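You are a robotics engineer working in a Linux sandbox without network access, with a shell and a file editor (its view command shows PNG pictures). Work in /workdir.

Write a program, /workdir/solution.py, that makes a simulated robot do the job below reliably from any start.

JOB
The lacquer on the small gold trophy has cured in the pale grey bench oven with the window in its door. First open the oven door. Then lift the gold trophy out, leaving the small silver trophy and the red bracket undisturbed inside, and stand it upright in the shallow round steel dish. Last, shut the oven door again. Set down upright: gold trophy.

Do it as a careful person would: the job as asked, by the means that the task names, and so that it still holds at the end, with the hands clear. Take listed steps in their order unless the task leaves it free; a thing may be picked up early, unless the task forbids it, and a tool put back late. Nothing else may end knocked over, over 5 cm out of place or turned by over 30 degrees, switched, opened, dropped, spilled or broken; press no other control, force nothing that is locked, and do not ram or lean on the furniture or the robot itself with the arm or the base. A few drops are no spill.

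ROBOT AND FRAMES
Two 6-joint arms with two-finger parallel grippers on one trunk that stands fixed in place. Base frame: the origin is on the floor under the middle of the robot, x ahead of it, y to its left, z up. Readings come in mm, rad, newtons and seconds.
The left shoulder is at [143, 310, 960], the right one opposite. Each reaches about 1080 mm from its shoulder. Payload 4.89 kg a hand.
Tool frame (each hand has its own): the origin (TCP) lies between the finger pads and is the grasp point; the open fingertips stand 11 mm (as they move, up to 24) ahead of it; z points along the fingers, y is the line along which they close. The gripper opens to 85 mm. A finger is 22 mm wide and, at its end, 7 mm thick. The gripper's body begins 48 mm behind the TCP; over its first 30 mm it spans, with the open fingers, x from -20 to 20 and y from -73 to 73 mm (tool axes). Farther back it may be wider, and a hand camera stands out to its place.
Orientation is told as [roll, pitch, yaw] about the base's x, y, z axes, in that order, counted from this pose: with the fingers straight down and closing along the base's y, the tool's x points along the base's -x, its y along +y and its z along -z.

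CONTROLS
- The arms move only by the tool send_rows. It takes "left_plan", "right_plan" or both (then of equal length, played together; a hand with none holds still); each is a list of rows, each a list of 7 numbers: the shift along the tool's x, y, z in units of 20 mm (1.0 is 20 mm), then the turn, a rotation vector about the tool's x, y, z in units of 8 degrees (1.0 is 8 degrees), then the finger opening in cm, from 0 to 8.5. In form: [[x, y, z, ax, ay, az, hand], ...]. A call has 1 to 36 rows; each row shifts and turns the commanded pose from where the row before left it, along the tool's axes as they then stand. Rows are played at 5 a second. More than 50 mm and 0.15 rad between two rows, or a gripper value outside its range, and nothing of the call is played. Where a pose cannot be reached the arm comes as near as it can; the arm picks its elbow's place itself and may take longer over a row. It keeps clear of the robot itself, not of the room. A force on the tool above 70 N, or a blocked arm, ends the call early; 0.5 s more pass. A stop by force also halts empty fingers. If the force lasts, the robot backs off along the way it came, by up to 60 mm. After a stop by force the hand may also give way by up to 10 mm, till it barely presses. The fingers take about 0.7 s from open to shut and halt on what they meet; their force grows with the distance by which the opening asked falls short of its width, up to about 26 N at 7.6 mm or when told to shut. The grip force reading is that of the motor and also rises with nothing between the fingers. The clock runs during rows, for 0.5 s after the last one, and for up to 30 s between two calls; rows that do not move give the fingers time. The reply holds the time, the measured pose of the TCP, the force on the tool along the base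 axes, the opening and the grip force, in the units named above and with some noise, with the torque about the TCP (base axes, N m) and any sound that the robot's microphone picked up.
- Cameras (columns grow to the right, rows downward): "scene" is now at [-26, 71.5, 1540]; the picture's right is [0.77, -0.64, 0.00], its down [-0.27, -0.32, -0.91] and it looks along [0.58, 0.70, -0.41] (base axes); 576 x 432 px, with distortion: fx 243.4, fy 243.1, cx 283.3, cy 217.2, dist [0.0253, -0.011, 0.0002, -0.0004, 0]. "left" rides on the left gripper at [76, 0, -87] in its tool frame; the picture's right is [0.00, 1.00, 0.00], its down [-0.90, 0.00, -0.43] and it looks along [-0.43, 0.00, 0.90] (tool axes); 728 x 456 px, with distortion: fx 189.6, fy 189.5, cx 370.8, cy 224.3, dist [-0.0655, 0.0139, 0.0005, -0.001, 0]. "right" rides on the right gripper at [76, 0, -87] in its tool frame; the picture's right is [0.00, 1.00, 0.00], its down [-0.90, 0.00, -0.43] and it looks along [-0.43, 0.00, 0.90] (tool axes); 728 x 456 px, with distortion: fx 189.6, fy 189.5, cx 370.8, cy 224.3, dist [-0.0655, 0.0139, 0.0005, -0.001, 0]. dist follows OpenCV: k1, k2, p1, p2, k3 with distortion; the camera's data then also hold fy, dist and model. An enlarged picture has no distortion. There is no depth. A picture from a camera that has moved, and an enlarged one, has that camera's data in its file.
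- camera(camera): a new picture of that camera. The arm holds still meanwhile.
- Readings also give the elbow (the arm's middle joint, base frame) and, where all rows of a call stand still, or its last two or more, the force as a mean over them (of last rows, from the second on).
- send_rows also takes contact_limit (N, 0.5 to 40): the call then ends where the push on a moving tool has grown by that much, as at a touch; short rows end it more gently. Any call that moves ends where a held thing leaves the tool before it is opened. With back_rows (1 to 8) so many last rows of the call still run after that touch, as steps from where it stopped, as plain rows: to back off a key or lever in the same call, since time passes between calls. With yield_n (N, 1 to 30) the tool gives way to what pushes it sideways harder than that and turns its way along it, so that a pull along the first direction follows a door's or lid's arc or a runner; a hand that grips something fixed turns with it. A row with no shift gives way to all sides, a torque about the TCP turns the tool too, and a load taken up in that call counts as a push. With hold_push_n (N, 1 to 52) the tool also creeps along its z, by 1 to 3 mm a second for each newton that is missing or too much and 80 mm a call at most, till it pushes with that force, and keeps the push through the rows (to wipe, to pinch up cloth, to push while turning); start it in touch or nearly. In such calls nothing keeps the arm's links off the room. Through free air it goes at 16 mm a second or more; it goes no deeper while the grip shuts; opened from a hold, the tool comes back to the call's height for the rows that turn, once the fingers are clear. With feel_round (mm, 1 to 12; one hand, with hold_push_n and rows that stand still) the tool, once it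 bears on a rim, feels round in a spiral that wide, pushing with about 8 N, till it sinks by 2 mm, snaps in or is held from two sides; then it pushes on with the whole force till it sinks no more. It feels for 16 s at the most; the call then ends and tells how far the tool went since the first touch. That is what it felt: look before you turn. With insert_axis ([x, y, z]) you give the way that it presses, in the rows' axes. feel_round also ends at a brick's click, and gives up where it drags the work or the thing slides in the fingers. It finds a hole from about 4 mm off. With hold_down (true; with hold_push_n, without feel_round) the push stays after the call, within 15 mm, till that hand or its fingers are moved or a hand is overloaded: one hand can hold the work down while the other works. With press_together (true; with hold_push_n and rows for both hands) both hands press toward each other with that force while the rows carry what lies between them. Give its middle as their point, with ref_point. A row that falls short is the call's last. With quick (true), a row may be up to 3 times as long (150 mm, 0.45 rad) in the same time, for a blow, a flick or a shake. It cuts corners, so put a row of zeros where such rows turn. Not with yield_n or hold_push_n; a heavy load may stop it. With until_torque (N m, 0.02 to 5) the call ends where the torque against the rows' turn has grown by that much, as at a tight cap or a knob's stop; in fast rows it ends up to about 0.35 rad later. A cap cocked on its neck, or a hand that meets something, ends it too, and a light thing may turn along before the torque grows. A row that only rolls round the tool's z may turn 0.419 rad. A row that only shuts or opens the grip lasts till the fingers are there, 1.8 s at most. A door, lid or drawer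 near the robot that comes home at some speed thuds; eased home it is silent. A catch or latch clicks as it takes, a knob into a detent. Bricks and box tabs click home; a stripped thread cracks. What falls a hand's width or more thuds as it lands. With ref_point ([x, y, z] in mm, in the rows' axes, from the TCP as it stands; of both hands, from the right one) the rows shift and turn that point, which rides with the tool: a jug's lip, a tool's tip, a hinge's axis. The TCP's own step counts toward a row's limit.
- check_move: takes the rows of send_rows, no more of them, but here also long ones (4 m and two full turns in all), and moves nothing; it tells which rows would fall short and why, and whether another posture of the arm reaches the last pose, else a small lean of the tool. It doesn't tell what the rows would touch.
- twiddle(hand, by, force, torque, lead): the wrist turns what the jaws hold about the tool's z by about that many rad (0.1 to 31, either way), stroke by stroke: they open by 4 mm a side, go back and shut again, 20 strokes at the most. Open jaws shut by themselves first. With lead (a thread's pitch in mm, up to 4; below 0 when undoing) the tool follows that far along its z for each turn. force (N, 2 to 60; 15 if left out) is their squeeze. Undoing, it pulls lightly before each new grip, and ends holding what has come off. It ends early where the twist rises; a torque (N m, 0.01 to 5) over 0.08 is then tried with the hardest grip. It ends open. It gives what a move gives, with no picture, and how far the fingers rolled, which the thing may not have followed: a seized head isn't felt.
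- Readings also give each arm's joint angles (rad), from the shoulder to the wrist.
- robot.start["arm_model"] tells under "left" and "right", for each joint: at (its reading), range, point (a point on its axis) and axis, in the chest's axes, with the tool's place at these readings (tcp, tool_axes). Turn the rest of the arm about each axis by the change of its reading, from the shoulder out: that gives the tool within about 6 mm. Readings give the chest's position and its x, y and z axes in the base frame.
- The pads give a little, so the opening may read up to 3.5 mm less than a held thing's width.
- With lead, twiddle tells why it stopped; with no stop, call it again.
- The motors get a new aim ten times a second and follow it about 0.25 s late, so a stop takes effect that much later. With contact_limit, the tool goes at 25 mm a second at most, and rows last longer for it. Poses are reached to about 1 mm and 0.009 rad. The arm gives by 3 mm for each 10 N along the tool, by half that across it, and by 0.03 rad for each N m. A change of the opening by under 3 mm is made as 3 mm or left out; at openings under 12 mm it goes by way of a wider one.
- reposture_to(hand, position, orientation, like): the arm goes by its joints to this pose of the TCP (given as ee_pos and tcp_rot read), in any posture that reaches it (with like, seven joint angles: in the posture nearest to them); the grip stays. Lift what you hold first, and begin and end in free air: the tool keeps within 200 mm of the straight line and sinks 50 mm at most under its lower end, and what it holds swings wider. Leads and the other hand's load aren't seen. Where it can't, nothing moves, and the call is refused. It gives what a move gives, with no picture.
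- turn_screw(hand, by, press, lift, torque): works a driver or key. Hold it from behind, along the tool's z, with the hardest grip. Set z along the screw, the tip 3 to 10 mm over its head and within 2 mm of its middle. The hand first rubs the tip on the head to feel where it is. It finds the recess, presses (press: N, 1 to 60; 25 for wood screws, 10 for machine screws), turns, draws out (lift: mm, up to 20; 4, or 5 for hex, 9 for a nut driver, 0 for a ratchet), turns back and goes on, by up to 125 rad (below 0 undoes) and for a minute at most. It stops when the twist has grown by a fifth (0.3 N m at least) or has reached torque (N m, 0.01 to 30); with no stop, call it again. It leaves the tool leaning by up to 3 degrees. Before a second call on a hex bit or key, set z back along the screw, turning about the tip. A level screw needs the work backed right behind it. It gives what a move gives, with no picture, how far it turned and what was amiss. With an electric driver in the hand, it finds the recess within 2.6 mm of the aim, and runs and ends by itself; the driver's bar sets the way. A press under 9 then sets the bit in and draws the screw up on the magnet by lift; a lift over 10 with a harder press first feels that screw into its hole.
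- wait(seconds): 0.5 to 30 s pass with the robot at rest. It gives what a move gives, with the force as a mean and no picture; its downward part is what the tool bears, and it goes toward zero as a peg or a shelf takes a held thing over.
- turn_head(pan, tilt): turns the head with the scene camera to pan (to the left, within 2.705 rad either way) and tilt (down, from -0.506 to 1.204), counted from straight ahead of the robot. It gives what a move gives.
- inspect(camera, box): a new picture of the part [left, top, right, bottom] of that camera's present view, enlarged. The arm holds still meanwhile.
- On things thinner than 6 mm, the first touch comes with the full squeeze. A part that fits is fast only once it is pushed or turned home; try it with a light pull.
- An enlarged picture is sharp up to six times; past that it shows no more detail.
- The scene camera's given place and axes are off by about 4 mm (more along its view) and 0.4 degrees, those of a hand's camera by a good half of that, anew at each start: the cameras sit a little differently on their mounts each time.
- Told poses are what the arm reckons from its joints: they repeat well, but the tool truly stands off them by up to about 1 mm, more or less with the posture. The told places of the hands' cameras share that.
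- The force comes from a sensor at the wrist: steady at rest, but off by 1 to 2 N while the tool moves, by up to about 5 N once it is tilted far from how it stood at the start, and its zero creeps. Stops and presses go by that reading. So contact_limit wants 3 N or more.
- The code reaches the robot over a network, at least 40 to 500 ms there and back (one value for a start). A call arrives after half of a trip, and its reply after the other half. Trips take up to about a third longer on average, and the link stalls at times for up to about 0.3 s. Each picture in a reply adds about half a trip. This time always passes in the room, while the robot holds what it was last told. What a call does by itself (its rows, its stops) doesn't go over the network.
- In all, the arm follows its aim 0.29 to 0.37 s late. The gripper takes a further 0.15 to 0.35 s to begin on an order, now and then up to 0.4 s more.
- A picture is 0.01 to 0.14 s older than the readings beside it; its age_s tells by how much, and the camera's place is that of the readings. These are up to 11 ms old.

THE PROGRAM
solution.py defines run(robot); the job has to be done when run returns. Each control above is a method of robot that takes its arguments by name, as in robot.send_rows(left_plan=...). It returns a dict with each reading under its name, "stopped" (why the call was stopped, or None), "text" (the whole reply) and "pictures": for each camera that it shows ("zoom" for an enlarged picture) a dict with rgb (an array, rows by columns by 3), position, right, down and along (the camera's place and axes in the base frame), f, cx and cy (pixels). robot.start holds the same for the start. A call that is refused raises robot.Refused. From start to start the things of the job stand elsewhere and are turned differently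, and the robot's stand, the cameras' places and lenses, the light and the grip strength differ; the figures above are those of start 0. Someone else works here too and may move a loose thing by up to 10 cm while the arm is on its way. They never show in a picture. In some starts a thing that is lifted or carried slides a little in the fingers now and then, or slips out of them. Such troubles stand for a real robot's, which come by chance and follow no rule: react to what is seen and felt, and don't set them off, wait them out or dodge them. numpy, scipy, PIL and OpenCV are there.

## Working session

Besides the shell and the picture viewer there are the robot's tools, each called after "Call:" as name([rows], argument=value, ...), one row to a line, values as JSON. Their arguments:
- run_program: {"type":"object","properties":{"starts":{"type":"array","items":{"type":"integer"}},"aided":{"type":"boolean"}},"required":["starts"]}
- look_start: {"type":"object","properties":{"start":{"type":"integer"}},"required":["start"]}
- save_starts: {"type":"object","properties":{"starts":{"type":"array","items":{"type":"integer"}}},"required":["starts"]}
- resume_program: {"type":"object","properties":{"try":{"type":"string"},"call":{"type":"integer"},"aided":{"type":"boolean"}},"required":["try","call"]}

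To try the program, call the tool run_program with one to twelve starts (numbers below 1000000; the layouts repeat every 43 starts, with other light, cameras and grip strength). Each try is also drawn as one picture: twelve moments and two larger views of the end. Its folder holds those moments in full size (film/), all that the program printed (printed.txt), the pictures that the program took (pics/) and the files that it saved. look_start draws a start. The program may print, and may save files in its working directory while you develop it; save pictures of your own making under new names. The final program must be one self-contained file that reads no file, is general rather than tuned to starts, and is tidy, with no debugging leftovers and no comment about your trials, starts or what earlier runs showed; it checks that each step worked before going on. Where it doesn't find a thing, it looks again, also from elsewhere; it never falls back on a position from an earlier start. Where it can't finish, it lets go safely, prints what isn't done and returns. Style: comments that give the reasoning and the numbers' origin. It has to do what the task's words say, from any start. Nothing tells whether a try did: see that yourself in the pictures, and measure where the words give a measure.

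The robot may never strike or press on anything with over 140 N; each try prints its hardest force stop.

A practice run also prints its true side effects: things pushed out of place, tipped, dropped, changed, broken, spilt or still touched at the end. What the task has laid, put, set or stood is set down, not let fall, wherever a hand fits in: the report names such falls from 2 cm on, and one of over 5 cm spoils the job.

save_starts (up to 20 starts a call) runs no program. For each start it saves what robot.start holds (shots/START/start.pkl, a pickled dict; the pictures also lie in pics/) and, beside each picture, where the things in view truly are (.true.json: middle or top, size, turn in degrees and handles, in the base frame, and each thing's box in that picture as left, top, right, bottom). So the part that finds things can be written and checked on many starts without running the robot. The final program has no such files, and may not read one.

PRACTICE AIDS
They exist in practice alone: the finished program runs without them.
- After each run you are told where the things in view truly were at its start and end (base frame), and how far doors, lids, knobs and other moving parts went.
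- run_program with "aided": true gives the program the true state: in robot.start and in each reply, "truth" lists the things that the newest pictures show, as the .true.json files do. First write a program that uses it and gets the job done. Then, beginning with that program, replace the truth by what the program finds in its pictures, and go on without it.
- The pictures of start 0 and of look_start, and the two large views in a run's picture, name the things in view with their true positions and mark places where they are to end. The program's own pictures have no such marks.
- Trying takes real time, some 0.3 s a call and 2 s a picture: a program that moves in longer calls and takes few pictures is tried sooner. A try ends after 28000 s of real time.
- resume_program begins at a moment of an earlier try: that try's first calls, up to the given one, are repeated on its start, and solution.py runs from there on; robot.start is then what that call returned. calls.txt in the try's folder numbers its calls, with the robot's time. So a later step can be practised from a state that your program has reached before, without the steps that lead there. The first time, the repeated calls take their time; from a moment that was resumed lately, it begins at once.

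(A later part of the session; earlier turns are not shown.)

```bash
cd /workdir; ls; ls dev dev/src; wc -l dev/src/*; cat dev/build.py; cat dev/logged.py; cat dev/lg.sh
```

```text
dev
pics
runs
shots
solution.py
start0
dev:
a.txt
aided.py
b.txt
build.py
cam.py
common.py
data.py
fits.pkl
g1.py
g10.py
g11.py
g12.py
g13.py
g14.py
g15.py
g2.py
g3.py
g4.py
g5.py
g6.py
g7.py
g8.py
g9.py
kin.py
layouts.json
layouts.py
lg.sh
lib0.py
logged.py
m1.py
m2.py
m3.py
model0.py
mont.py
mounts.pkl
off.py
ortho.py
ov.py
p1.py
p2.py
p3.py
p4.py
sheet.py
sheet0.png
sheet1.png
sheet2.png
sol.py
src
src_old
study1.py
t1.py
t2.py
t3.py
t4.py
t5.py
t6.py
t7.py
t8.py
tab.py
v.png
vis.py
vz.py
x1.py
x10.py
x11.py
x2.py
x3.py
x4.py
x5.py
x6.py
x7.py
x8.py
x9.py

dev/src:
1_kin.py
2_room.py
3_plan.py
4_sight.py
5_body.py
6_job.py
   194 dev/src/1_kin.py
   239 dev/src/2_room.py
   451 dev/src/3_plan.py
   513 dev/src/4_sight.py
   248 dev/src/5_body.py
   372 dev/src/6_job.py
  2017 total
import glob,sys
src=''.join(open(f).read() for f in sorted(glob.glob('/workdir/dev/src/*.py')))
open('/workdir/dev/sol.py','w').write(src)
if len(sys.argv)>1:
    extra=''.join(open('/workdir/dev/'+f).read() for f in sys.argv[1:] if f!='final')
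    open('/workdir/solution.py','w').write(src+extra)


# ---- development only: logging
import time as _time, json as _json, pickle as _pickle
np.set_printoptions(precision=1,suppress=True,linewidth=170)
_LOG=open('log.txt','w')
def log(*a): print(*a,file=_LOG,flush=True)
def _nm(p): return p.hand[0].upper()+' B'[p.back]+'uo'[p.over]
def _gs(g): return '%s y%3.0f p%3.0f r%4.0f h%3.0f s%2.0f w%2.0f'%(_nm(g.posture),*np.degrees(g[1:4]),*g[4:7])
_N=[0]; _TRUTH={}; _META=[]
_call=Body.call
def _truth(r):
    tr=[t for t in r.get('truth',[]) if t['name']=='trophy']
    for t in r.get('truth',[]):
        if t['name']!='trophy': _TRUTH[t['name']]=t
    if len(tr)==2: _TRUTH['gold'],_TRUTH['silver']=tr
    elif len(tr)==1 and 'silver' in _TRUTH:
        _TRUTH['silver' if np.linalg.norm(np.subtract(tr[0]['centre'],_TRUTH['silver']['centre']))<20 else 'gold']=tr[0]
def call(self,control,**a):
    r=_call(self,control,**a); _N[0]+=1; _truth(r)
    ex=[l for l in r['text'].split('\n') if not l.startswith(('left_','right_','chest','head','clock','stopped','stops so')) and 'joints allow' not in l]
    h='left' if 'left_plan' in a or a.get('hand')=='left' else 'right'
    if control in('send_rows','reposture_to'):
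        log('  #%d %.0fs %s %s n%d %s'%(_N[0],r['clock'],h[0],control[:4],len(a.get(h+'_plan',[])),'cl' if 'contact_limit' in a else ''),np.array(r[h+'_ee_pos']),'F',r[h+'_force'],'w',r[h+'_gripper_width'],('STOP '+r['stopped'][:150]) if r['stopped'] else '',' | '.join(ex)[:220])
    return r
Body.call=call
_look=Job.look
def look(self,camera,points,tag=''):
    r=_look(self,camera,points,tag)
    _META.append(dict(n=_N[0],camera=camera,tag=tag,door=self.room.door,joints={h:a.joints() for h,a in self.arms.items()},width={h:a.width() for h,a in self.arms.items()},tool={h:a.measured() for h,a in self.arms.items()},truth=dict(_TRUTH),origin=self.room.origin,yaw=self.room.yaw))
    _pickle.dump(_META,open('meta.pkl','wb')); log('  #%d look'%_N[0],camera,tag)
    return r
Job.look=look
_fp=find_path
def find_path(gaps,start,goal,*a,**k):
    t=_time.process_time(); p=_fp(gaps,start,goal,*a,**k); e=gaps(np.array([start,goal]))
    log(' path ends',e.min(1),e.argmin(1),None if p is None else 'n%d room %.1f'%(len(p),gaps(respace(p,3.)).min()),'%.1fs'%(_time.process_time()-t)); return p
_opts=grasp_options
def grasp_options(*a):
    for p in _opts(*a):
        log('PLAN',_gs(p[0]),*p[1:]); yield p
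#!/bin/bash
# brief log of runs
for d in "$@"; do echo "== $d"; grep -e STOP -e PLAN -e ^update -e heard -e "out of reach" -e " n3 " -e "leant" $d/log.txt | awk '/ n3 /&&!/STOP/{ w=$NF; if (w<31||w>47) next } {print}' | sed 's/stopped in row \([0-9]*\) ([a-z]* hand): the force on the tool changed.*/touch row \1/' | uniq | cut -c1-200; cat $d/printed.txt | tail -5; done
```

```bash
cd /workdir; cat dev/src/1_kin.py dev/src/2_room.py
```

```text
"""Open the bench oven, stand the gold trophy in the steel dish, shut the oven.

The oven is narrow and its back lies near the end of the arms' reach, so no
fixed way of reaching in will do.  The program therefore

  * finds the oven and the loose things by fitting their outlines to pictures,
  * checks every move of the whole arm against a model of the place,
  * searches both arms and all their postures for the grasp with the most room,
  * and looks and feels after each step whether it did what it should.

Units are mm and rad.  The oven's frame has its origin on the bench under the
door's hinge, x into the oven, y to the left and z up.
"""
import copy
import warnings
from collections import namedtuple
from contextlib import suppress
from dataclasses import dataclass, field, replace
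from functools import partial

import cv2
import numpy as np
from scipy import sparse
from scipy.optimize import least_squares
from scipy.sparse.linalg import spsolve
from scipy.spatial import cKDTree
from scipy.spatial.transform import Rotation

UP = np.array([0.0, 0.0, 1.0])
RANDOM = np.random.default_rng(0)


class Trouble(Exception):
    """A step could not be done; the text tells why."""


def dot(a, b):
    return (a * b).sum(-1)


def unit(vectors):
    return vectors / (np.linalg.norm(vectors, axis=-1, keepdims=True) + 1e-9)


def wrap(angle, middle=0.0):
    return (angle - middle + np.pi) % (2 * np.pi) - np.pi + middle


def turn_z(angle):
    c, s = np.cos(angle), np.sin(angle)
    return np.array([[c, -s, 0.0], [s, c, 0.0], [0.0, 0.0, 1.0]])


def leaning(heading, tilt):
    """The direction that leans from the upright by tilt, toward heading."""
    heading, tilt = np.broadcast_arrays(heading, tilt)
    return np.stack([np.sin(tilt) * np.cos(heading), np.sin(tilt) * np.sin(heading), np.cos(tilt)], -1)


def grid(*axes):
    return np.stack(np.meshgrid(*axes, indexing="ij"), -1).reshape(-1, len(axes)).astype(float)


def box_corners(low, high):
    return grid(*zip(low, high))


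def ring(radius, z, count):
    angles = np.arange(count) * 2 * np.pi / count
    return np.c_[radius * np.cos(angles), radius * np.sin(angles), np.full(count, float(z))]


# ---------------------------------------------------------------------------
# Kinematics.  Lengths and ranges are those of robot.start["arm_model"].
# ---------------------------------------------------------------------------

SIDE = {"left": 1, "right": -1}
OTHER = {"left": "right", "right": "left"}
UPPER_ARM, FOREARM, WRIST_1, WRIST_2, WRIST_3 = 425.0, 392.0, 127.0, 100.0, 242.0
WRIST_OFFSET = 134.0  # the wrist passes the first joint's axis at this distance
JOINT_RANGE = np.array([[-2.967, 2.967], [-1.658, 1.955], [0.035, 2.862],
                        [-1.152, 4.765], [-2.967, 2.967], [-3.054, 3.054]])
FULL_REACH = 816.5  # upper arm and forearm with the elbow at its end
FULL_FOLD = 2.5  # with the elbow bent further, the wrist can meet the upper arm
TOOL_DOWN = np.diag([-1.0, 1.0, -1.0])  # the tool's axes at orientation [0, 0, 0]

# back: the arm leans backward over its shoulder, which puts its bulky first
# wrist joint on the other side of the hand.  over: the wrist stands above a
# level hand, not below it.
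Posture = namedtuple("Posture", "hand back over")


def arm_base(hand):
    return np.array([60.0, 420.0 * SIDE[hand], 960.0])


def tool_axes(posture, poses):
    """The tool's axes for poses [x, y, z, yaw, pitch, roll].

    The fingers point along yaw and downward by pitch.  At roll 0 the camera is
    on the side of the wrist, which is the middle of the last joint's range.
    """
    yaw, pitch = poses[..., 3], poses[..., 4]
    roll = poses[..., 5:6] + (0.0 if posture.over else np.pi)
    cy, sy, cp, sp = np.cos(yaw), np.sin(yaw), np.cos(pitch), np.sin(pitch)
    ahead = np.stack([cy * cp, sy * cp, -sp], -1)
    top = np.stack([cy * sp, sy * sp, cp], -1)
    right = np.stack([sy, -cy, 0 * sy], -1)
    cr, sr = np.cos(roll), np.sin(roll)
    return np.stack([cr * top + sr * right, cr * right - sr * top, ahead], -1)


def axes_from_orientation(orientation):
    return Rotation.from_euler("xyz", orientation).as_matrix() @ TOOL_DOWN


def orientation_from_axes(axes):
    with warnings.catch_warnings():  # a level tool is in gimbal lock; any solution will do
        warnings.simplefilter("ignore")
        return Rotation.from_matrix(axes @ TOOL_DOWN).as_euler("xyz")


# shoulder, elbow, wrist1, wrist2: joint centres.  out: the axis of the arm's
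# parallel joints, from wrist2 toward wrist1.  neck: from wrist2 toward the tool.
Links = namedtuple("Links", "shoulder elbow wrist1 wrist2 out neck")


def forward(hand, joints):
    """The tool's position and axes, and the links, for six joint angles."""
    side, (q0, q1, q2, q3, q4, q5) = SIDE[hand], joints
    ahead, left, _ = turn_z(-side * q0).T
    out, base = side * left, arm_base(hand)
    elbow = base + (WRIST_1 - WRIST_OFFSET) * out + UPPER_ARM * (np.sin(q1) * ahead + np.cos(q1) * UP)
    wrist1 = elbow + FOREARM * (np.sin(q1 + q2) * ahead + np.cos(q1 + q2) * UP)
    neck = np.cos(q1 + q2 - q3) * ahead - np.sin(q1 + q2 - q3) * UP
    z = -out * np.cos(q4) - np.cross(neck, left) * np.sin(q4)
    x = Rotation.from_rotvec(-side * z * q5).apply(-neck)
    links = Links(base, elbow, wrist1, wrist1 - WRIST_1 * out, out, neck)
    return links.wrist2 + WRIST_2 * neck + WRIST_3 * z, np.c_[x, np.cross(z, x), z], links


def inverse(posture, poses):
    """Joint angles and links for many poses, and their slack in mm.

    The slack is negative where a pose is out of reach, beyond a joint's range
    or so near a singularity that the joints would have to race.
    """
    side, base = SIDE[posture.hand], arm_base(posture.hand)
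    x, _, z = np.moveaxis(tool_axes(posture, poses * [1, 1, 1, 1, 1, 0]), -1, 0)
    wrist3 = poses[:, :3] - WRIST_3 * z - base
    radius = np.hypot(wrist3[:, 0], wrist3[:, 1])
    skew = np.arcsin(np.minimum(WRIST_OFFSET / radius, 1))
    heading = wrap(np.arctan2(wrist3[:, 1], wrist3[:, 0]) + side * (np.pi - skew if posture.back else skew))
    ahead = np.c_[np.cos(heading), np.sin(heading), 0 * heading]
    left = np.c_[-ahead[:, 1], ahead[:, 0], 0 * heading]
    out = side * left
    q4 = np.arccos(np.clip(-dot(z, out), -0.9999, 0.9999)) * (1 if posture.over == posture.back else -1)
    neck = np.cross(z, left) / np.sin(q4)[:, None]
    wrist2 = wrist3 - WRIST_2 * neck
    reach = np.hypot(dot(wrist2, ahead), wrist2[:, 2])
    q2 = np.arccos(np.clip((reach ** 2 - UPPER_ARM ** 2 - FOREARM ** 2) / (2 * UPPER_ARM * FOREARM), -1, 1))
    q1 = (np.arctan2(dot(wrist2, ahead), wrist2[:, 2])
          - np.arctan2(FOREARM * np.sin(q2), UPPER_ARM + FOREARM * np.cos(q2)))
    q3 = wrap(q1 + q2 - np.arctan2(-neck[:, 2], dot(neck, ahead)), JOINT_RANGE[3].mean())
    q5 = np.arctan2(side * dot(np.cross(neck, x), z), -dot(neck, x)) - side * poses[:, 5]
    joints = np.c_[-side * heading, q1, q2, q3, q4, q5]

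    # These limits are known exactly, so little slack is worth much room: 1 mm of
    # reach as much as 5 mm.  The reach also stands for the stretched elbow's range.
    spare = np.minimum(joints - JOINT_RANGE[:, 0], JOINT_RANGE[:, 1] - joints)
    spare[:, 2] = FULL_FOLD - q2
    slack = np.c_[5 * (FULL_REACH - reach), radius - WRIST_OFFSET - 10,
                  300 * spare, 200 * (np.abs(np.sin(q4)) - 0.15)]
    elbow = (base + (WRIST_1 - WRIST_OFFSET) * out
             + UPPER_ARM * (np.sin(q1)[:, None] * ahead + np.cos(q1)[:, None] * UP))
    return joints, Links(base, elbow, base + wrist2 + WRIST_1 * out, base + wrist2, out, neck), slack


def poses_of(posture, positions, axes, near=(0.0, 1.2)):
    """The inverse of tool_axes, for many poses.

    A hand may tip on past straight down, so there are two pairs of yaw and pitch
    to choose from; the one closer to near is taken.  The roll is the one that
    the last joint's range allows.
    """
    x, _, ahead = np.moveaxis(axes, -1, 0)
    yaw, pitch = np.arctan2(ahead[:, 1], ahead[:, 0]), -np.arcsin(np.clip(ahead[:, 2], -1, 1))
    pairs = np.array([np.c_[wrap(yaw, near[0]), pitch], np.c_[wrap(yaw + np.pi, near[0]), np.pi - pitch]])
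    poses = np.c_[positions, pairs[np.abs(pairs - near).sum(-1).argmin(0), range(len(x))], np.zeros(len(x))]
    top, right, _ = np.moveaxis(tool_axes(posture, poses), -1, 0)
    poses[:, 5] = wrap(np.arctan2(dot(x, right), dot(x, top)), SIDE[posture.hand] * inverse(posture, poses)[0][:, 5])
    return poses


# ---------------------------------------------------------------------------
# Shapes.  The robot is a set of balls [x, y, z, radius]; the room is a distance
# field.  The robot's outline was gauged by touch and holds to about 2 mm.
# ---------------------------------------------------------------------------

CAMERA_PLACE = np.array([76.0, 0.0, -87.0])  # of a hand's camera, in the tool's frame


def balls(centres, radius):
    return np.c_[np.reshape(centres, (-1, 3)), np.full(np.size(centres) // 3, float(radius))]


def finger_tip(opening):
    """How far the fingertips stand ahead of the TCP."""
    return np.interp(opening, [0, 25, 55, 85], [24, 23, 19, 11])


def hand_balls(opening):
    """Gripper, camera and last wrist joint in the tool's frame."""
    half, tip = opening / 2, finger_tip(opening)
    knuckle = np.array([half + 25, tip - 50])
    heel = np.array([np.interp(opening, [0, 25, 85], [57, 62, 62]), np.interp(opening, [0, 85], [-63, -88])])
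    quarter = [(7.5, half + 3.5, tip - 3.5, 4.5), (5.5, half + 5.5, tip - 11, 6),
               (4.5, half + 6.8, tip - 21, 7), (4.5, half + 7, tip - 31, 7),
               (6, half + 16, tip - 41, 8), (6, *knuckle, 8)]
    quarter += [(6, *(knuckle + share * (heel - knuckle)), 7) for share in (0.33, 0.67, 1)]
    middle = [(0, half + 2, tip - 54, 15), (0, half / 2 + 8, tip / 2 - 62, 17.5), (0, 15, -72, 19.5),
              (0, 26, -90, 19.5), (-41, 5, -96, 13), (-41, 5, -111, 13)]
    return np.vstack([
        [np.multiply(ball, (x, y, 1, 1)) for ball in quarter for x in (1, -1) for y in (1, -1)],
        [np.multiply(ball, (1, y, 1, 1)) for ball in middle for y in (1, -1)],
        balls([(x, y, z) for x, z in ((78, -90), (89, -106), (74, -111)) for y in (5, -5)], 10),
        balls([(44, 0, -112), (60, 0, -106)], 13),
        balls(ring(24, -108, 8), 14), balls([(0, 0, z) for z in (-130, -152, -174)], 38.5),
        balls([(0, 0, z) for z in (-200, -228, -256)], 41.5), balls(ring(25, -284, 8), 17)])


HAND_TABLE = np.array([hand_balls(opening) for opening in range(86)])


def arm_balls(links, ahead):
    """Centres and radii of the balls from the shoulder to the second wrist joint."""
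    shoulder, elbow, wrist1, wrist2, out, neck = links
    upper = (elbow + (WRIST_OFFSET - WRIST_1) * out - shoulder) / UPPER_ARM
    fore = (wrist1 - elbow) / FOREARM
    across = np.cross(neck, ahead)
    parts = [(shoulder + 0 * out + k * UP, 82) for k in (0, -80)] + [(shoulder - 120 * out, 86)]
    parts += [(shoulder - 135 * out + k * upper, 54) for k in (110, 160, 210, 260, 310)]
    parts += [(shoulder - 122 * out + k * upper, 86) for k in (50, 372, 408)]
    parts += [(elbow - 16 * out + k * fore, 70) for k in (-15, 30, 78)]
    parts += [(elbow + k * fore, 42) for k in (150, 185, 220, 255)]
    parts += [(wrist1 + 5 * out + k * fore, 60.5) for k in (-63, -28, 7)]
    parts += [(wrist2 + k * out, 40) for k in (30, 60)] + [(wrist2 + k * neck, 41.5) for k in (-14, 16, 46)]
    parts += [(wrist2 - 42 * neck + u * ahead + v * across, 17) for u, v, _ in ring(25, 0, 8)]
    return np.stack([centre for centre, _ in parts], -2), np.array([radius for _, radius in parts], float)


# Samples of those balls, by their index among the hand's and then the arm's.
HAND_SAMPLE = np.r_[0, 3, 20, 23, 32:36, 44, 47, 48, 51]  # fingertips, knuckles, heels, the box under the hand, camera
ARM_SAMPLE = np.r_[65, 69, -11, -15, -17, -19, -22, -24, -29]  # from the flange back to the upper arm
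LONG_BALLS = 21  # so many of the arm's reach up to the first wrist joint


def robot_balls(hand, joints, opening):
    """A whole arm as it stands, in the base frame."""
    position, axes, links = forward(hand, joints)
    on_hand = HAND_TABLE[int(np.clip(opening, 0, 85))]
    return np.r_[np.c_[position + on_hand[:, :3] @ axes.T, on_hand[:, 3]], np.c_[arm_balls(links, axes[:, 2])]]


# The trophies meet the fingers as a plain cone, from the block's corners to the rim.
TROPHY_HEIGHT, FOOT_RADIUS, RIM_RADIUS = 104.0, 17.5, 23.3
TROPHY_BALLS = np.vstack([balls(ring(12, 5, 6), 5.5), balls(ring(17.5, 98, 8), 6.5),
                          [(0, 0, z, FOOT_RADIUS + 0.056 * z) for z in (20, 38, 58, 80)]])
LYING_TILT, LYING_FOOT = np.radians(87), 16.3  # how that cone lies: its tilt, and the height of the foot's middle
DISH_RADIUS, DISH_HEIGHT, DISH_FLOOR, DISH_FLOOR_RADIUS = 62.0, 27.0, 4.0, 39.0
BENCH_TOP, BENCH_EDGE = 900.0, -180.0  # above the floor; before the hinge
SHELF = 96.0
HANDLE = np.array([-35.0, -330.0, 0.0])  # the upright bar, with the door shut
DOOR_STOP = np.radians(110)

# Boxes (low corner, high corner) in the oven's frame.
DOOR_BOXES = [((0, -360, 18), (24, 0, 330))]
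HANDLE_BOXES = [((-40, -335, 112), (-30, -325, 252)), ((-40, -335, 112), (0, -325, 126)),
                ((-40, -335, 238), (0, -325, 252))]
CASE_BOXES = [((27, -30, 0), (380, 0, 330)), ((26, -510, 0), (380, -330, 330)), ((27, -510, 300), (380, 0, 330))]
FIXED_BOXES = CASE_BOXES + [
    ((BENCH_EDGE, -3000, -BENCH_TOP), (600, 3000, 0)),  # bench
    ((28, -510, 0), (380, 0, 48)), ((49, -510, 0), (380, 0, SHELF)),  # floor; shelf and all below it
    ((345, -3000, 0), (600, 3000, 2000)), ((220, -200, 330), (380, 0, 400)),  # back and wall; flue
    ((-4, -462, 173), (27, -408, 227)), ((8, -480, 42), (27, -390, 78)),  # dial and buttons, with a margin
    # Keep out of the rest of the bench, where other people's things stand.
    ((50, -3000, 0), (600, -705, 90)), ((120, -3000, 0), (600, -770, 330)), ((-180, -3000, 0), (600, -1010, 170)),
    ((-130, 210, 0), (600, 3000, 30)), ((50, 310, 0), (600, 3000, 260))]

# The robot's own body in the base frame: the trunk with the head as a rod, and the stand.
TRUNK = (np.array([-80.0, 0.0, 300.0]), np.array([-80.0, 0.0, 1560.0]), 150.0)
STAND = ((-400, -540, 0), (170, 540, 855))


class Trophy(namedtuple("Trophy", "foot axis", defaults=[UP])):
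    """The middle of its foot, and the direction from there to its cup."""

    @property
    def stands(self):
        return self.axis[2] == 1

    @property
    def middle(self):
        return self.foot + TROPHY_HEIGHT / 2 * self.axis

    @property
    def on_shelf(self):
        return self.middle[2] > SHELF

    @property
    def axes(self):
        """Its own frame.  x is the way a hand would come: level if it stands, downward if it lies."""
        ahead = np.array([0.1, 0.0, -1.0])
        ahead = unit(ahead - ahead @ self.axis * self.axis)
        return np.c_[ahead, np.cross(self.axis, ahead), self.axis]


def corner_distance(*gaps):
    """Signed distance to a shape that is bounded on its own along each of several axes."""
    outside = sum(np.maximum(gap, 0) ** 2 for gap in gaps)
    return np.sqrt(outside) + np.minimum(np.maximum.reduce(gaps), 0)


def box_distance(points, low, high):
    return corner_distance(*(np.maximum(a - p, p - b) for p, a, b in zip(points, low, high)))


def rod_distance(points, start, end, radius):
    along, offset = end - start, points - start
    share = np.clip(dot(offset, along) / dot(along, along), 0, 1)
    return np.linalg.norm(offset - share[..., None] * along, axis=-1) - radius


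def turned(points, origin, angle):
    """Points [x, y, z] as seen from a frame that stands at origin and is turned about z."""
    x, y = points[0] - np.float32(origin[0]), points[1] - np.float32(origin[1])
    c, s = np.float32(np.cos(angle)), np.float32(np.sin(angle))
    return c * x + s * y, c * y - s * x, points[2]


def trophy_distance(points, trophy):
    x, y, z = np.tensordot(np.float32(trophy.axes.T), points - np.float32(trophy.foot)[:, None, None], 1)
    radius = FOOT_RADIUS + (RIM_RADIUS - FOOT_RADIUS) * np.clip(z / (TROPHY_HEIGHT - 3), 0, 1)
    return corner_distance(np.hypot(x, y) - radius, np.maximum(-z, z - TROPHY_HEIGHT))


def dish_distance(points, floor):
    radius, z = np.hypot(*turned(points, floor, 0)[:2]), points[2]
    to_wall = 0.77 * (DISH_FLOOR_RADIUS - radius) + 0.64 * (z - DISH_FLOOR)  # the wall rises at 50 degrees
    return corner_distance(radius - DISH_RADIUS, np.maximum(z - DISH_HEIGHT, np.minimum(z - DISH_FLOOR, to_wall)))


def ball_distance(points, centres, radii):
    """From points to the nearest of some balls, for each of many poses."""
    squares = dot(points, points)[:, :, None] + dot(centres, centres)[:, None] - 2 * points @ centres.transpose(0, 2, 1)
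    return (np.sqrt(np.maximum(squares, 0)) - radii).min(-1)


@dataclass
class Room:
    """What is known of the place.  The things are given in the oven's frame."""
    origin: np.ndarray  # of the oven's frame, in the base frame
    yaw: float
    door: float = 0.0  # how far it is open; may be one angle for each pose tested
    gold: Trophy = None
    silver: Trophy = None
    bracket: np.ndarray = None  # x, y and turn
    dish: np.ndarray = None  # the middle of its floor
    handle_held: bool = False
    parked: dict = field(default_factory=dict)  # joint angles of the arms as they stand

    def to_base(self, points):
        return self.origin + np.asarray(points, float) @ turn_z(self.yaw).T

    def to_oven(self, points):
        return (np.asarray(points, float) - self.origin) @ turn_z(self.yaw)

    def handle_angle(self, points):
        """The door's angle at which its handle is at these points of the base frame."""
        x, y, _ = self.to_oven(points).T
        return wrap(np.arctan2(HANDLE[1], HANDLE[0]) - np.arctan2(y, x), DOOR_STOP / 2)

    def distance(self, points):
        """From points of the base frame, shaped (poses, balls, 3), to the nearest thing."""
        points = np.ascontiguousarray(np.moveaxis(self.to_oven(points), -1, 0), np.float32)
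        on_door = turned(points, (0, 0), -np.reshape(self.door, (-1, 1)))
        found = [box_distance(points, *box) for box in FIXED_BOXES]
        found += [box_distance(on_door, *box) for box in DOOR_BOXES + HANDLE_BOXES[self.handle_held:]]
        if self.gold is not None:
            found.append(trophy_distance(points, self.gold) + 1.5)  # brushing this one does no harm
        if self.silver is not None:
            found.append(trophy_distance(points, self.silver))
        if self.bracket is not None:
            local = turned(points, self.bracket, self.bracket[2])
            found.append(box_distance(local, (-40, -20, SHELF), (40, 20, SHELF + 45)))
        if self.dish is not None:
            found.append(dish_distance(points, self.dish))
        return np.minimum.reduce(found)

    def gaps(self, posture, poses, opening, load=None):
        """The room that each part of an arm has at each pose, and the pose's slack.

        load: balls in the tool's frame for what the hand carries.
        """
        _, links, slack = inverse(posture, poses)
        axes = tool_axes(posture, poses)
        hand = HAND_TABLE[np.broadcast_to(np.round(opening).astype(int), len(poses))]
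        if load is not None:
            hand = np.concatenate([hand, np.broadcast_to(load, (len(poses), *load.shape[-2:]))], 1)
        on_hand = poses[:, None, :3] + hand[..., :3] @ axes.transpose(0, 2, 1)
        on_arm, arm_radii = arm_balls(links, axes[..., 2])
        centres = np.concatenate([on_hand, on_arm], 1)
        radii = np.r_[hand[0, :, 3], arm_radii]
        to_room = self.distance(centres) - radii

        # The robot guards against meeting itself, so a sample of the balls is
        # enough here to keep the plan from running into that guard.
        rods = [TRUNK]
        if OTHER[posture.hand] in self.parked:
            tcp, _, other = forward(OTHER[posture.hand], self.parked[OTHER[posture.hand]])
            rods += [(other.shoulder - 125 * other.out, other.elbow - 118 * other.out, 90),
                     (other.elbow, other.wrist1, 70), (other.wrist2, other.wrist2 + WRIST_2 * other.neck, 70),
                     (other.wrist2 + WRIST_2 * other.neck, tcp, 90)]
        some = np.r_[HAND_SAMPLE, ARM_SAMPLE]
        to_body = np.minimum.reduce([rod_distance(centres[:, some], *rod) for rod in rods]
                                    + [box_distance(np.moveaxis(centres[:, some], -1, 0), *STAND)]) - radii[some]
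        to_arm = ball_distance(on_hand[:, HAND_SAMPLE], on_arm[:, :LONG_BALLS], arm_radii[:LONG_BALLS]) - radii[HAND_SAMPLE]
        return np.c_[to_room, to_body - 5, to_arm - 12, slack]

    def clearance(self, posture, poses, opening, load=None):
        return self.gaps(posture, poses, opening, load).min(1)
```

```bash
cd /workdir; cat dev/src/3_plan.py
```

```text
# ---------------------------------------------------------------------------
# Paths.  A path is an array of poses; gaps is a function as Room.gaps of poses.
# ---------------------------------------------------------------------------

POSE_SCALE = np.array([1, 1, 1, 220, 220, 140.0])  # how far a turn by 1 rad moves the hand's parts
LEAST_ROOM = 1.0  # no path is taken that has less


def lengths(steps):
    return np.linalg.norm(steps * POSE_SCALE, axis=-1)


def straight(start, goal, step):
    return np.linspace(start, goal, int(lengths(goal - start) / step) + 2)


def respace(path, steps):
    """The same path with its poses apart by about steps, given for each old pose."""
    steps = np.broadcast_to(steps, len(path))
    count = np.r_[0, np.cumsum(lengths(np.diff(path, axis=0)) * (1 / steps[1:] + 1 / steps[:-1]) / 2)]
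    marks = np.linspace(0, count[-1], int(count[-1]) + 3)
    return np.array([np.interp(marks, count, column) for column in path.T]).T


def free_steps(gaps, lines, floor):
    """How many poses of each line have at least floor of room, counted from its beginning."""
    free = gaps(lines.reshape(-1, 6)).min(1).reshape(lines.shape[:2]) >= floor
    return np.cumprod(free, axis=1).sum(1)


def is_free(gaps, start, goal, floor):
    line = straight(start, goal, 8)
    return all(gaps(poses).min() >= floor for poses in (line[::6], line))  # a coarse test settles most


def explore(gaps, start, goal, floor, rounds):
    """A rough path with at least floor of room, from two random trees, or None."""
    def branch(tree, node):
        return [] if node < 0 else branch(tree, parents[tree][node]) + [nodes[tree][node]]

    nodes, parents, tried = [start[None], goal[None]], [[-1], [-1]], set()
    margin = np.array([250, 250, 200, 0.7, 0.5, 0.5])
    low, high = np.minimum(start, goal) - margin, np.maximum(start, goal) + margin
    for turn in range(rounds):
        tree = turn % 2
        own, other = nodes[tree], nodes[1 - tree]
        index = cKDTree(own * POSE_SCALE)
        apart, nearest = index.query(other[-300:] * POSE_SCALE)
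        pairs = np.c_[nearest, np.arange(len(other))[-300:]][np.argsort(apart), ::1 - 2 * tree]
        for a, b in [pair for pair in map(tuple, pairs) if pair not in tried][:3]:
            tried.add((a, b))
            if is_free(gaps, nodes[0][a], nodes[1][b], floor):
                return np.array(branch(0, a) + branch(1, b)[::-1])
        # Aims lie anywhere, or near the tree, where a narrow way is found sooner.
        near = own[RANDOM.integers(len(own), size=100)]
        aims = np.r_[RANDOM.uniform(low, high, (30, 6)), near + RANDOM.normal(0, 40, near.shape) / POSE_SCALE]
        roots = index.query(aims * POSE_SCALE)[1]
        steps = aims - own[roots]
        steps *= (RANDOM.uniform(2, 12, len(aims)) / lengths(steps))[:, None]
        lines = own[roots, None] + np.arange(1, 6)[:, None] * steps[:, None]
        reached = free_steps(gaps, lines, floor)
        grown = np.flatnonzero(reached)
        nodes[tree] = np.r_[own, lines[grown, reached[grown] - 1]]
        parents[tree] += list(roots[grown])
    return None


def shorten(gaps, path, floor):
    """Leave out the corners that a straight line can skip."""
    kept = [0]
    while kept[-1] < len(path) - 1:
        ends = range(len(path) - 1, kept[-1] + 1, -1)
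        kept.append(next((k for k in ends if is_free(gaps, path[kept[-1]], path[k], floor)), kept[-1] + 1))
    return path[kept]


def relax(gaps, path, rounds):
    """Pull a path taut while all that is near pushes it away (Newton's method).

    The push grows with the fourth power of nearness: in the open the path keeps
    some 40 mm off, and in a narrow place it takes the middle.
    """
    def nearness(gap):
        """The cost of a gap with its slope and bend; inside a thing it goes on as a parabola."""
        distance, depth = np.maximum(gap, 0) + 6, np.maximum(-gap, 0)
        cost = 0.08 * (40 / distance) ** 4
        slope, bend = -4 * cost / distance, 20 * cost / distance ** 2
        return cost - slope * depth + bend * depth ** 2 / 2, slope - bend * depth, bend

    def energy(path):
        return (lengths(np.diff(path, axis=0)) ** 2 / spans).sum() / 2 + shares @ nearness(gaps(path[1:-1]))[0].sum(1)

    path = respace(path, 10.0)
    most = 2 * len(path) + 20
    for _ in range(rounds):
        path = respace(path, np.clip(gaps(path).min(1), 7, 30))
        inner, count = path[1:-1], len(path) - 2
        if count > most:  # it is caught in something and only gets longer
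            break
        steps = np.diff(path, axis=0) * POSE_SCALE
        spans = np.linalg.norm(steps, axis=1) + 1e-6
        shares = (spans[1:] + spans[:-1]) / 2
        nudges = np.r_[np.zeros((1, 6)), np.diag(0.5 / POSE_SCALE)]
        probed = gaps((inner + nudges[:, None]).reshape(-1, 6)).reshape(7, count, -1)
        slopes = np.clip((probed[1:] - probed[0]) / 0.5, -8, 8)  # a joint's angle may jump
        _, push, stiffness = (term * shares[:, None] for term in nearness(probed[0]))
        headings = steps / spans[:, None]
        gradient = np.einsum("inm,nm->ni", slopes, push) + headings[:-1] - headings[1:]
        blocks = np.einsum("inm,jnm,nm->nij", slopes, slopes, stiffness)
        along = headings[:-1] + headings[1:]  # poses must not slide along the path, past a narrow place
        blocks += along[:, :, None] * along[:, None] * (1 + 10 * np.einsum("nii->n", blocks))[:, None, None]
        pull = np.repeat(1 / spans, 6)
        hessian = (sparse.block_diag(blocks)
                   + sparse.diags([pull[6:] + pull[:-6] + 1e-4, -pull[6:-6], -pull[6:-6]], [0, 6, -6], (6 * count,) * 2))
        shift = -spsolve(hessian.tocsc(), gradient.ravel()).reshape(count, 6)
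        shift *= np.minimum(1, 30 / (np.linalg.norm(shift, axis=1, keepdims=True) + 1e-9))
        shift = np.pad(shift / POSE_SCALE, ((1, 1), (0, 0)))
        better = min((path + size * shift for size in (1.5, 0.6, 0.2, 0.05, 0)), key=energy)
        path, moved = better, lengths(better - path).max()
        if moved < 0.1:
            break
    return path


def find_path(gaps, start, goal, hint=None):
    """A smooth path with much room, its poses the closer the less room they have; or None.

    hint: a path that led nearly from start to goal before.
    """
    def rough_paths():
        if hint is not None:
            yield np.r_[[start], hint[1:-1], [goal]]
        # Searching among slightly shrunken obstacles widens the narrow ways; relax restores the room.
        for floor, rounds in ((8, 60), (0, 100), (-4, 200), (-7, 200), (-4, 300)):
            floor = min(floor, ends - 4)
            rough = explore(gaps, start, goal, floor, rounds)
            if rough is not None:
                yield shorten(gaps, rough, floor)

    ends = gaps(np.array([start, goal])).min()
    best, best_room = None, min(LEAST_ROOM, ends - 1)
    for rough in rough_paths():
        path = relax(gaps, rough, rounds=50)
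        room = gaps(respace(path, 3.0)).min()
        if room > best_room:
            best, best_room = path, room
        if room > min(0.6 * ends, ends - 1, 7):
            break
    return None if best is None else respace(best, np.clip(1.2 * gaps(best).min(1), 5, 30))


def evolve(merit, low, high, first=600, rounds=14):
    """The best values between low and high for merit, and their merit."""
    low, high = np.array(low, float), np.array(high, float)
    values = RANDOM.uniform(low, high, (first, len(low)))
    merits = merit(values)
    for spread in np.geomspace(0.12, 0.004, rounds):
        best = np.argsort(-merits)[:14]
        values, merits = values[best], merits[best]
        # Differences between good values lead along the narrow valleys.
        a, b, c = values[RANDOM.integers(len(values), size=(3, 140))]
        young = a + RANDOM.normal(0, 0.6, (140, 1)) * (b - c) + RANDOM.normal(0, spread, a.shape) * (high - low)
        young = np.clip(young, low, high)
        values, merits = np.r_[values, young], np.r_[merits, merit(young)]
    return values[merits.argmax()], merits.max()


def comfort(room):
    """What so much room is worth: much at first, little beyond a finger's width."""
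    return np.where(room > 0, -30 / (np.abs(room) + 2), -15 + room)


# ---------------------------------------------------------------------------
# Taking the gold trophy and putting it down
# ---------------------------------------------------------------------------

POSTURES = [Posture(hand, back, over) for back in (False, True) for hand in SIDE for over in (True, False)]
FORWARD_POSTURES = POSTURES[:4]
GRIP_WIDTH = 40.0  # about where the fingers stand on the trophy
LEAST_GRIP = 25.0  # any narrower, they do not have it
LET_GO_WIDTH = 54.0  # a little wider than its rim

# The angles are those of a pose, in the trophy's own frame.  height: above its
# foot, where the tool's axis meets the trophy's.  short: how far the TCP stays
# short of that point.  opening: of the fingers on the way in.
Grasp = namedtuple("Grasp", "posture yaw pitch roll height short opening")

# place: the trophy as it is to be put down.  way_in: from the arm's home to the
# grasp.  way_out: from just above the grasp to just above the place.
Plan = namedtuple("Plan", "grasp place way_in way_out")


def home_joints(posture):
    """Joint angles in free air, above the oven and its door, from which an arm sets out."""
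    if posture.back:
        return np.array([-2.6, -0.6, 0.5, *((4.3, 1.2) if posture.over else (1.9, -1.2)), 0])
    return np.array([0.09, *((-0.3, 1.36, -0.91, -1.66) if posture.over else (-0.62, 2.02, 2.57, 1.66)), 0])


def home_pose(posture):
    position, axes, _ = forward(posture.hand, home_joints(posture))
    return poses_of(posture, position[None], axes[None])[0]


def grasp_poses(room, grasp, trophy):
    """The poses in which a grasp holds a trophy; the fields of grasp may be arrays."""
    yaw, pitch, roll, height, short = np.reshape(np.broadcast_arrays(*grasp[1:6]), (5, -1))
    own = tool_axes(grasp.posture, np.c_[np.zeros((len(yaw), 3)), yaw, pitch, roll])
    axes = turn_z(room.yaw) @ trophy.axes @ own
    position = room.to_base(trophy.foot + height[:, None] * trophy.axis) - short[:, None] * axes[..., 2]
    return np.c_[position, room.yaw + yaw, pitch, roll] if trophy.stands else poses_of(grasp.posture, position, axes)


def in_hand(grasp):
    """The feet and axes of held trophies in the tool's frame; the fields of grasp may be arrays."""
    pitch, roll, height, short = np.reshape(np.broadcast_arrays(*grasp[2:6]), (4, -1))
    axes = tool_axes(grasp.posture, np.c_[np.zeros((len(pitch), 4)), pitch, roll])[:, 2]
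    return short[:, None] * UP - height[:, None] * axes, axes


def load_of(grasp):
    """The held trophy as balls in the tool's frame."""
    held = Trophy(*(part[0] for part in in_hand(grasp)))
    return np.c_[held.foot + TROPHY_BALLS[:, :3] @ held.axes.T, TROPHY_BALLS[:, 3]]


def insecurity(grasp, stands):
    """What speaks against a grasp, in the units of comfort.

    The pads should cover the cone well and close square to it.  They are 22 mm
    wide and end 21 mm beyond the TCP.  A standing trophy hangs best from high
    up; a lying one is taken near its centre of weight, or it would swing.
    """
    tilt = np.abs(grasp.roll - np.pi * np.round(grasp.roll / np.pi))
    upper_pad = grasp.height + RIM_RADIUS * np.sin(tilt)
    balance = np.maximum(78 - grasp.height, 0) / 45 if stands else (grasp.height - 60) / 14
    return ((np.maximum(grasp.short - 3, 0) / 12) ** 3 + (tilt / 0.14) ** 2
            + (np.maximum(upper_pad - 92, 0) / 16) ** 4 + balance ** 2)


def best_grasp(room, posture, place=None):
    """The best grasp of the gold trophy in a posture, and its merit.

    With a place, the same hold must be able to put the trophy there.
    """
    emptied = replace(room, gold=None)

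    def merit(values):
        grasp = Grasp(posture, *values.T[:6])
        poses = grasp_poses(room, grasp, room.gold)
        worth = comfort(np.minimum(room.clearance(posture, poses, grasp.opening),
                                   emptied.clearance(posture, poses, GRIP_WIDTH)))
        if place is not None:
            there = grasp_poses(room, grasp._replace(yaw=values[:, 6]), place)
            worth += comfort(emptied.clearance(posture, there, LET_GO_WIDTH + 6))
        return worth - insecurity(grasp, room.gold.stands)

    pitches = (-0.45, 0.8) if room.gold.stands else (-1.3, 1.3)
    found = []
    for roll in (0, np.pi, -np.pi):  # the camera may be above or below the hand
        values, worth = evolve(merit, [-1.35, pitches[0], roll - 0.3, 25, -4, 44, -1.4],
                               [1.35, pitches[1], roll + 0.3, 110, 22, 85, 1.4])
        found.append((Grasp(posture, *values[:6]), worth))
    return max(found, key=lambda pair: pair[1])


def set_down_pose(room, grasp, place):
    """The pose with the most room in which this hold puts the trophy in a place, and that room."""
    yaws = np.arange(-1.5, 1.5, 0.03)
    poses = grasp_poses(room, grasp._replace(yaw=yaws), place)
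    rooms = replace(room, gold=None).clearance(grasp.posture, poses, LET_GO_WIDTH)
    best = np.argmax(np.minimum(rooms, 30) - 2 * np.abs(yaws))
    return poses[best], rooms[best]


def free_places(room):
    """Where the gold trophy could be put down for a while, the handiest first.

    One that stands in the oven may go nearer to the shelf's front.  On the bench,
    one that has fallen may also be laid down again, turned another way.
    """
    places = [Trophy(foot) for foot in grid([-70], range(-560, -100, 90), [0])]
    if not room.gold.stands:
        places += [Trophy(place.foot + LYING_FOOT * UP - TROPHY_HEIGHT / 2 * axis * (1, 1, 0), axis)
                   for place in places for axis in leaning(np.arange(4) * np.pi / 2, LYING_TILT)]
    elif room.gold.on_shelf:
        places += [Trophy(foot) for foot in grid(range(60, 230, 20), range(-290, -60, 20), [SHELF])]
    above = np.array([[place.foot + height * place.axis + 25 * UP for height in (20, 60, 80)] for place in places])
    free = replace(room, gold=None).distance(room.to_base(above)).min(1)
    ease = [min(gap, 60) - (0.25 * place.foot[0] if place.on_shelf else 30) for gap, place in zip(free, places)]
    return [places[k] for k in np.argsort(ease)[::-1] if free[k] > 36]


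def resting_places(room, grasp):
    """Places that this hold can reach and from which another grasp leads to the dish, the best first."""
    found = []
    for place in free_places(room):
        if any(np.linalg.norm(place.foot - other.foot) < 35 for _, other in found):
            continue
        room_there = set_down_pose(room, grasp, place)[1]
        if room_there > 4:
            there = replace(room, gold=place)
            merit = max(best_grasp(there, posture, Trophy(room.dish))[1] for posture in FORWARD_POSTURES)
            found.append((merit + comfort(room_there), place))
            if found[-1][0] > -7 or len(found) == 8:
                break
    return [place for merit, place in sorted(found, key=lambda pair: -pair[0]) if merit > -14]


def grasp_options(room):
    """Ways to move the trophy, best first: a grasp and the place to put it."""
    def searched(posture, place):
        found = best_grasp(room, posture, place)
        if -30 < found[1] < -4:  # near the limit it pays to search longer
            found = max([found] + [best_grasp(room, posture, place) for _ in range(3)], key=lambda pair: pair[1])
        return found

    def usable(options):
        for grasp, _, direct in sorted(options, key=lambda option: -option[1]):
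            if room.clearance(grasp.posture, grasp_poses(room, grasp, room.gold), grasp.opening)[0] > 1.5:
                places = [Trophy(room.dish)] if direct else resting_places(room, grasp)[:2]
                yield from ((grasp, place) for place in places if set_down_pose(room, grasp, place)[1] > 3)

    options = [(*searched(posture, Trophy(room.dish)), True) for posture in FORWARD_POSTURES]
    good = -5 if room.gold.stands else -8  # fingertips that take a lying trophy are always near the bench
    yield from usable([option for option in options if option[1] > good])
    options = [option for option in options if option[1] <= good]
    # Taking it twice is slower and gives more chances to go wrong, so it must gain something.
    for posture in POSTURES:
        grasp, merit = searched(posture, None)
        options.append((grasp, merit - 3 - 0.7 * posture.back, False))
    yield from usable(options)


def carry_gaps(room, grasp):
    """Gaps for a hand that holds the trophy.

    Two more, which never close, draw the trophy down to the bench and away from
    its edge, so that it would not fall far if it slipped.
    """
    emptied, load = replace(room, gold=None), load_of(grasp)

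    def gaps(poses):
        x, _, z = room.to_oven(poses[:, :3]).T
        return np.c_[emptied.gaps(grasp.posture, poses, GRIP_WIDTH, load),
                     10 + 40 * np.exp(-z / 130), 10 * np.exp(np.clip((x - BENCH_EDGE) / 80, 0, 3))]

    return gaps


def raised(room, grasp, pose, on_shelf):
    """A pose that holds the trophy clear of its support: by a little in the oven, else as high as the dish's rim."""
    if not on_shelf:
        return pose + [0, 0, DISH_HEIGHT + 15, 0, 0, 0]
    gaps = carry_gaps(room, grasp)
    return pose + evolve(lambda shifts: np.minimum(gaps(pose + shifts).min(1), 9) - 0.1 * lengths(shifts),
                         [-5, -5, 4, -0.02, -0.02, -0.02], [5, 5, 12, 0.02, 0.02, 0.02], 100, 4)[0]


def hover_pose(room, grasp, place):
    return raised(room, grasp, set_down_pose(room, grasp, place)[0], place.on_shelf)


def plan_fetch(room):
    """The best plan to bring the gold trophy to the dish, or a step nearer to that; or None."""
    for grasp, place in grasp_options(room):
        posture, pose = grasp.posture, grasp_poses(room, grasp, room.gold)[0]
        way_in = find_path(lambda poses: room.gaps(posture, poses, grasp.opening), home_pose(posture), pose)
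        if way_in is not None:
            lifted = raised(room, grasp, pose, room.gold.on_shelf)
            way_out = find_path(carry_gaps(room, grasp), lifted, hover_pose(room, grasp, place))
            if way_out is not None:
                return Plan(grasp, place, way_in, way_out)
    return None


def lookout(room, posture, eye, target, roll, opening):
    """A roomy pose that has the hand's camera near eye with target in its view, or None."""
    def poses(changes):
        eyes = room.to_base(eye + changes[:, :3])
        ahead = room.to_base(target) - eyes
        angles = np.c_[np.arctan2(ahead[:, 1], ahead[:, 0]), np.arctan2(-ahead[:, 2], np.hypot(*ahead.T[:2])),
                       np.full(len(eyes), roll)] + changes[:, 3:]
        return np.c_[eyes - tool_axes(posture, np.c_[eyes, angles]) @ CAMERA_PLACE, angles]

    def merit(changes):
        return np.minimum(room.clearance(posture, poses(changes), opening), 35) - 0.1 * lengths(changes)

    freedom = np.array([120, 120, 70, 0.35, 0.35, 0.6])
    pose = poses(evolve(merit, -freedom, freedom, 300, 6)[0][None])
    return pose[0] if room.clearance(posture, pose, opening)[0] > 15 else None


# ---------------------------------------------------------------------------
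# The door
# ---------------------------------------------------------------------------

HANDLE_OPENING = 30.0  # 10 mm on each side of the bar, and a finger still fits between bar and door
HANDLE_MIDDLE = 182.0

# poses: where the hand holds the bar at each of the door's angles.
Swing = namedtuple("Swing", "posture angles poses merit")


def swing_for(room, posture, pitch, angles):
    """The best way for one hand to hold the bar over these angles, as far as it can.

    The round bar turns freely in the pads, so the hand's yaw is free at each
    angle; dynamic programming picks the smooth course with the most room.
    """
    yaws = room.yaw + np.arange(-2.6, 1.3, 0.06)
    poses = np.zeros((len(angles), len(yaws), 6))
    poses[..., :3] = room.to_base([turn_z(-angle) @ HANDLE + HANDLE_MIDDLE * UP for angle in angles])[:, None]
    poses[..., 3], poses[..., 4] = yaws, pitch
    swinging = replace(room, door=np.repeat(angles, len(yaws)), handle_held=True)
    rooms = swinging.clearance(posture, poses.reshape(-1, 6), HANDLE_OPENING).reshape(poses.shape[:2])
    worth = np.where(rooms > 3, comfort(rooms) - pitch, -np.inf)  # a level hand pulls best
    jump = np.abs(np.subtract.outer(np.arange(len(yaws)), np.arange(len(yaws))))
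    toll = np.where(jump <= 2, 0.15 * jump ** 2, np.inf)
    total, links = worth[0], []
    for row in worth[1:]:
        options = total - toll
        if not np.isfinite(options.max(1) + row).any():
            break
        links.append(options.argmax(1))
        total = options.max(1) + row
    if not np.isfinite(total).any():
        return Swing(posture, angles[:0], poses[:0, 0], -np.inf)
    course = [total.argmax()]
    for link in links[::-1]:
        course.insert(0, link[course[0]])
    poses = poses[range(len(course)), course]
    for _ in range(3):  # round off the steps from yaw to yaw
        poses[1:-1, 3] = (poses[:-2, 3] + 2 * poses[1:-1, 3] + poses[2:, 3]) / 4
    return Swing(posture, angles[:len(course)], poses, total.max() / len(course))


def swings(room, goal):
    """The ways to swing the door toward the angle goal, the farthest and roomiest first."""
    angles = np.linspace(room.door, goal, int(abs(goal - room.door) / 0.04) + 2)
    found = [swing_for(room, posture, pitch, angles)
             for posture in FORWARD_POSTURES for pitch in (0.0, 0.3, 0.6, 0.9)]
    # A change of posture takes a little time, so the arm's first one wins a tie.
    return sorted((swing for swing in found if len(swing.angles) > 1),
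                  key=lambda swing: -0.3 * len(swing.angles) - swing.merit + 0.3 * swing.posture.over)


def in_sweep(point, door):
    """Whether a trophy with its middle at point could be met by the door, as it shuts from this angle."""
    along, _, _ = turn_z(door) @ point
    return point[0] < 27 and along > -TROPHY_HEIGHT / 2 and np.hypot(*point[:2]) < 362 + RIM_RADIUS
```

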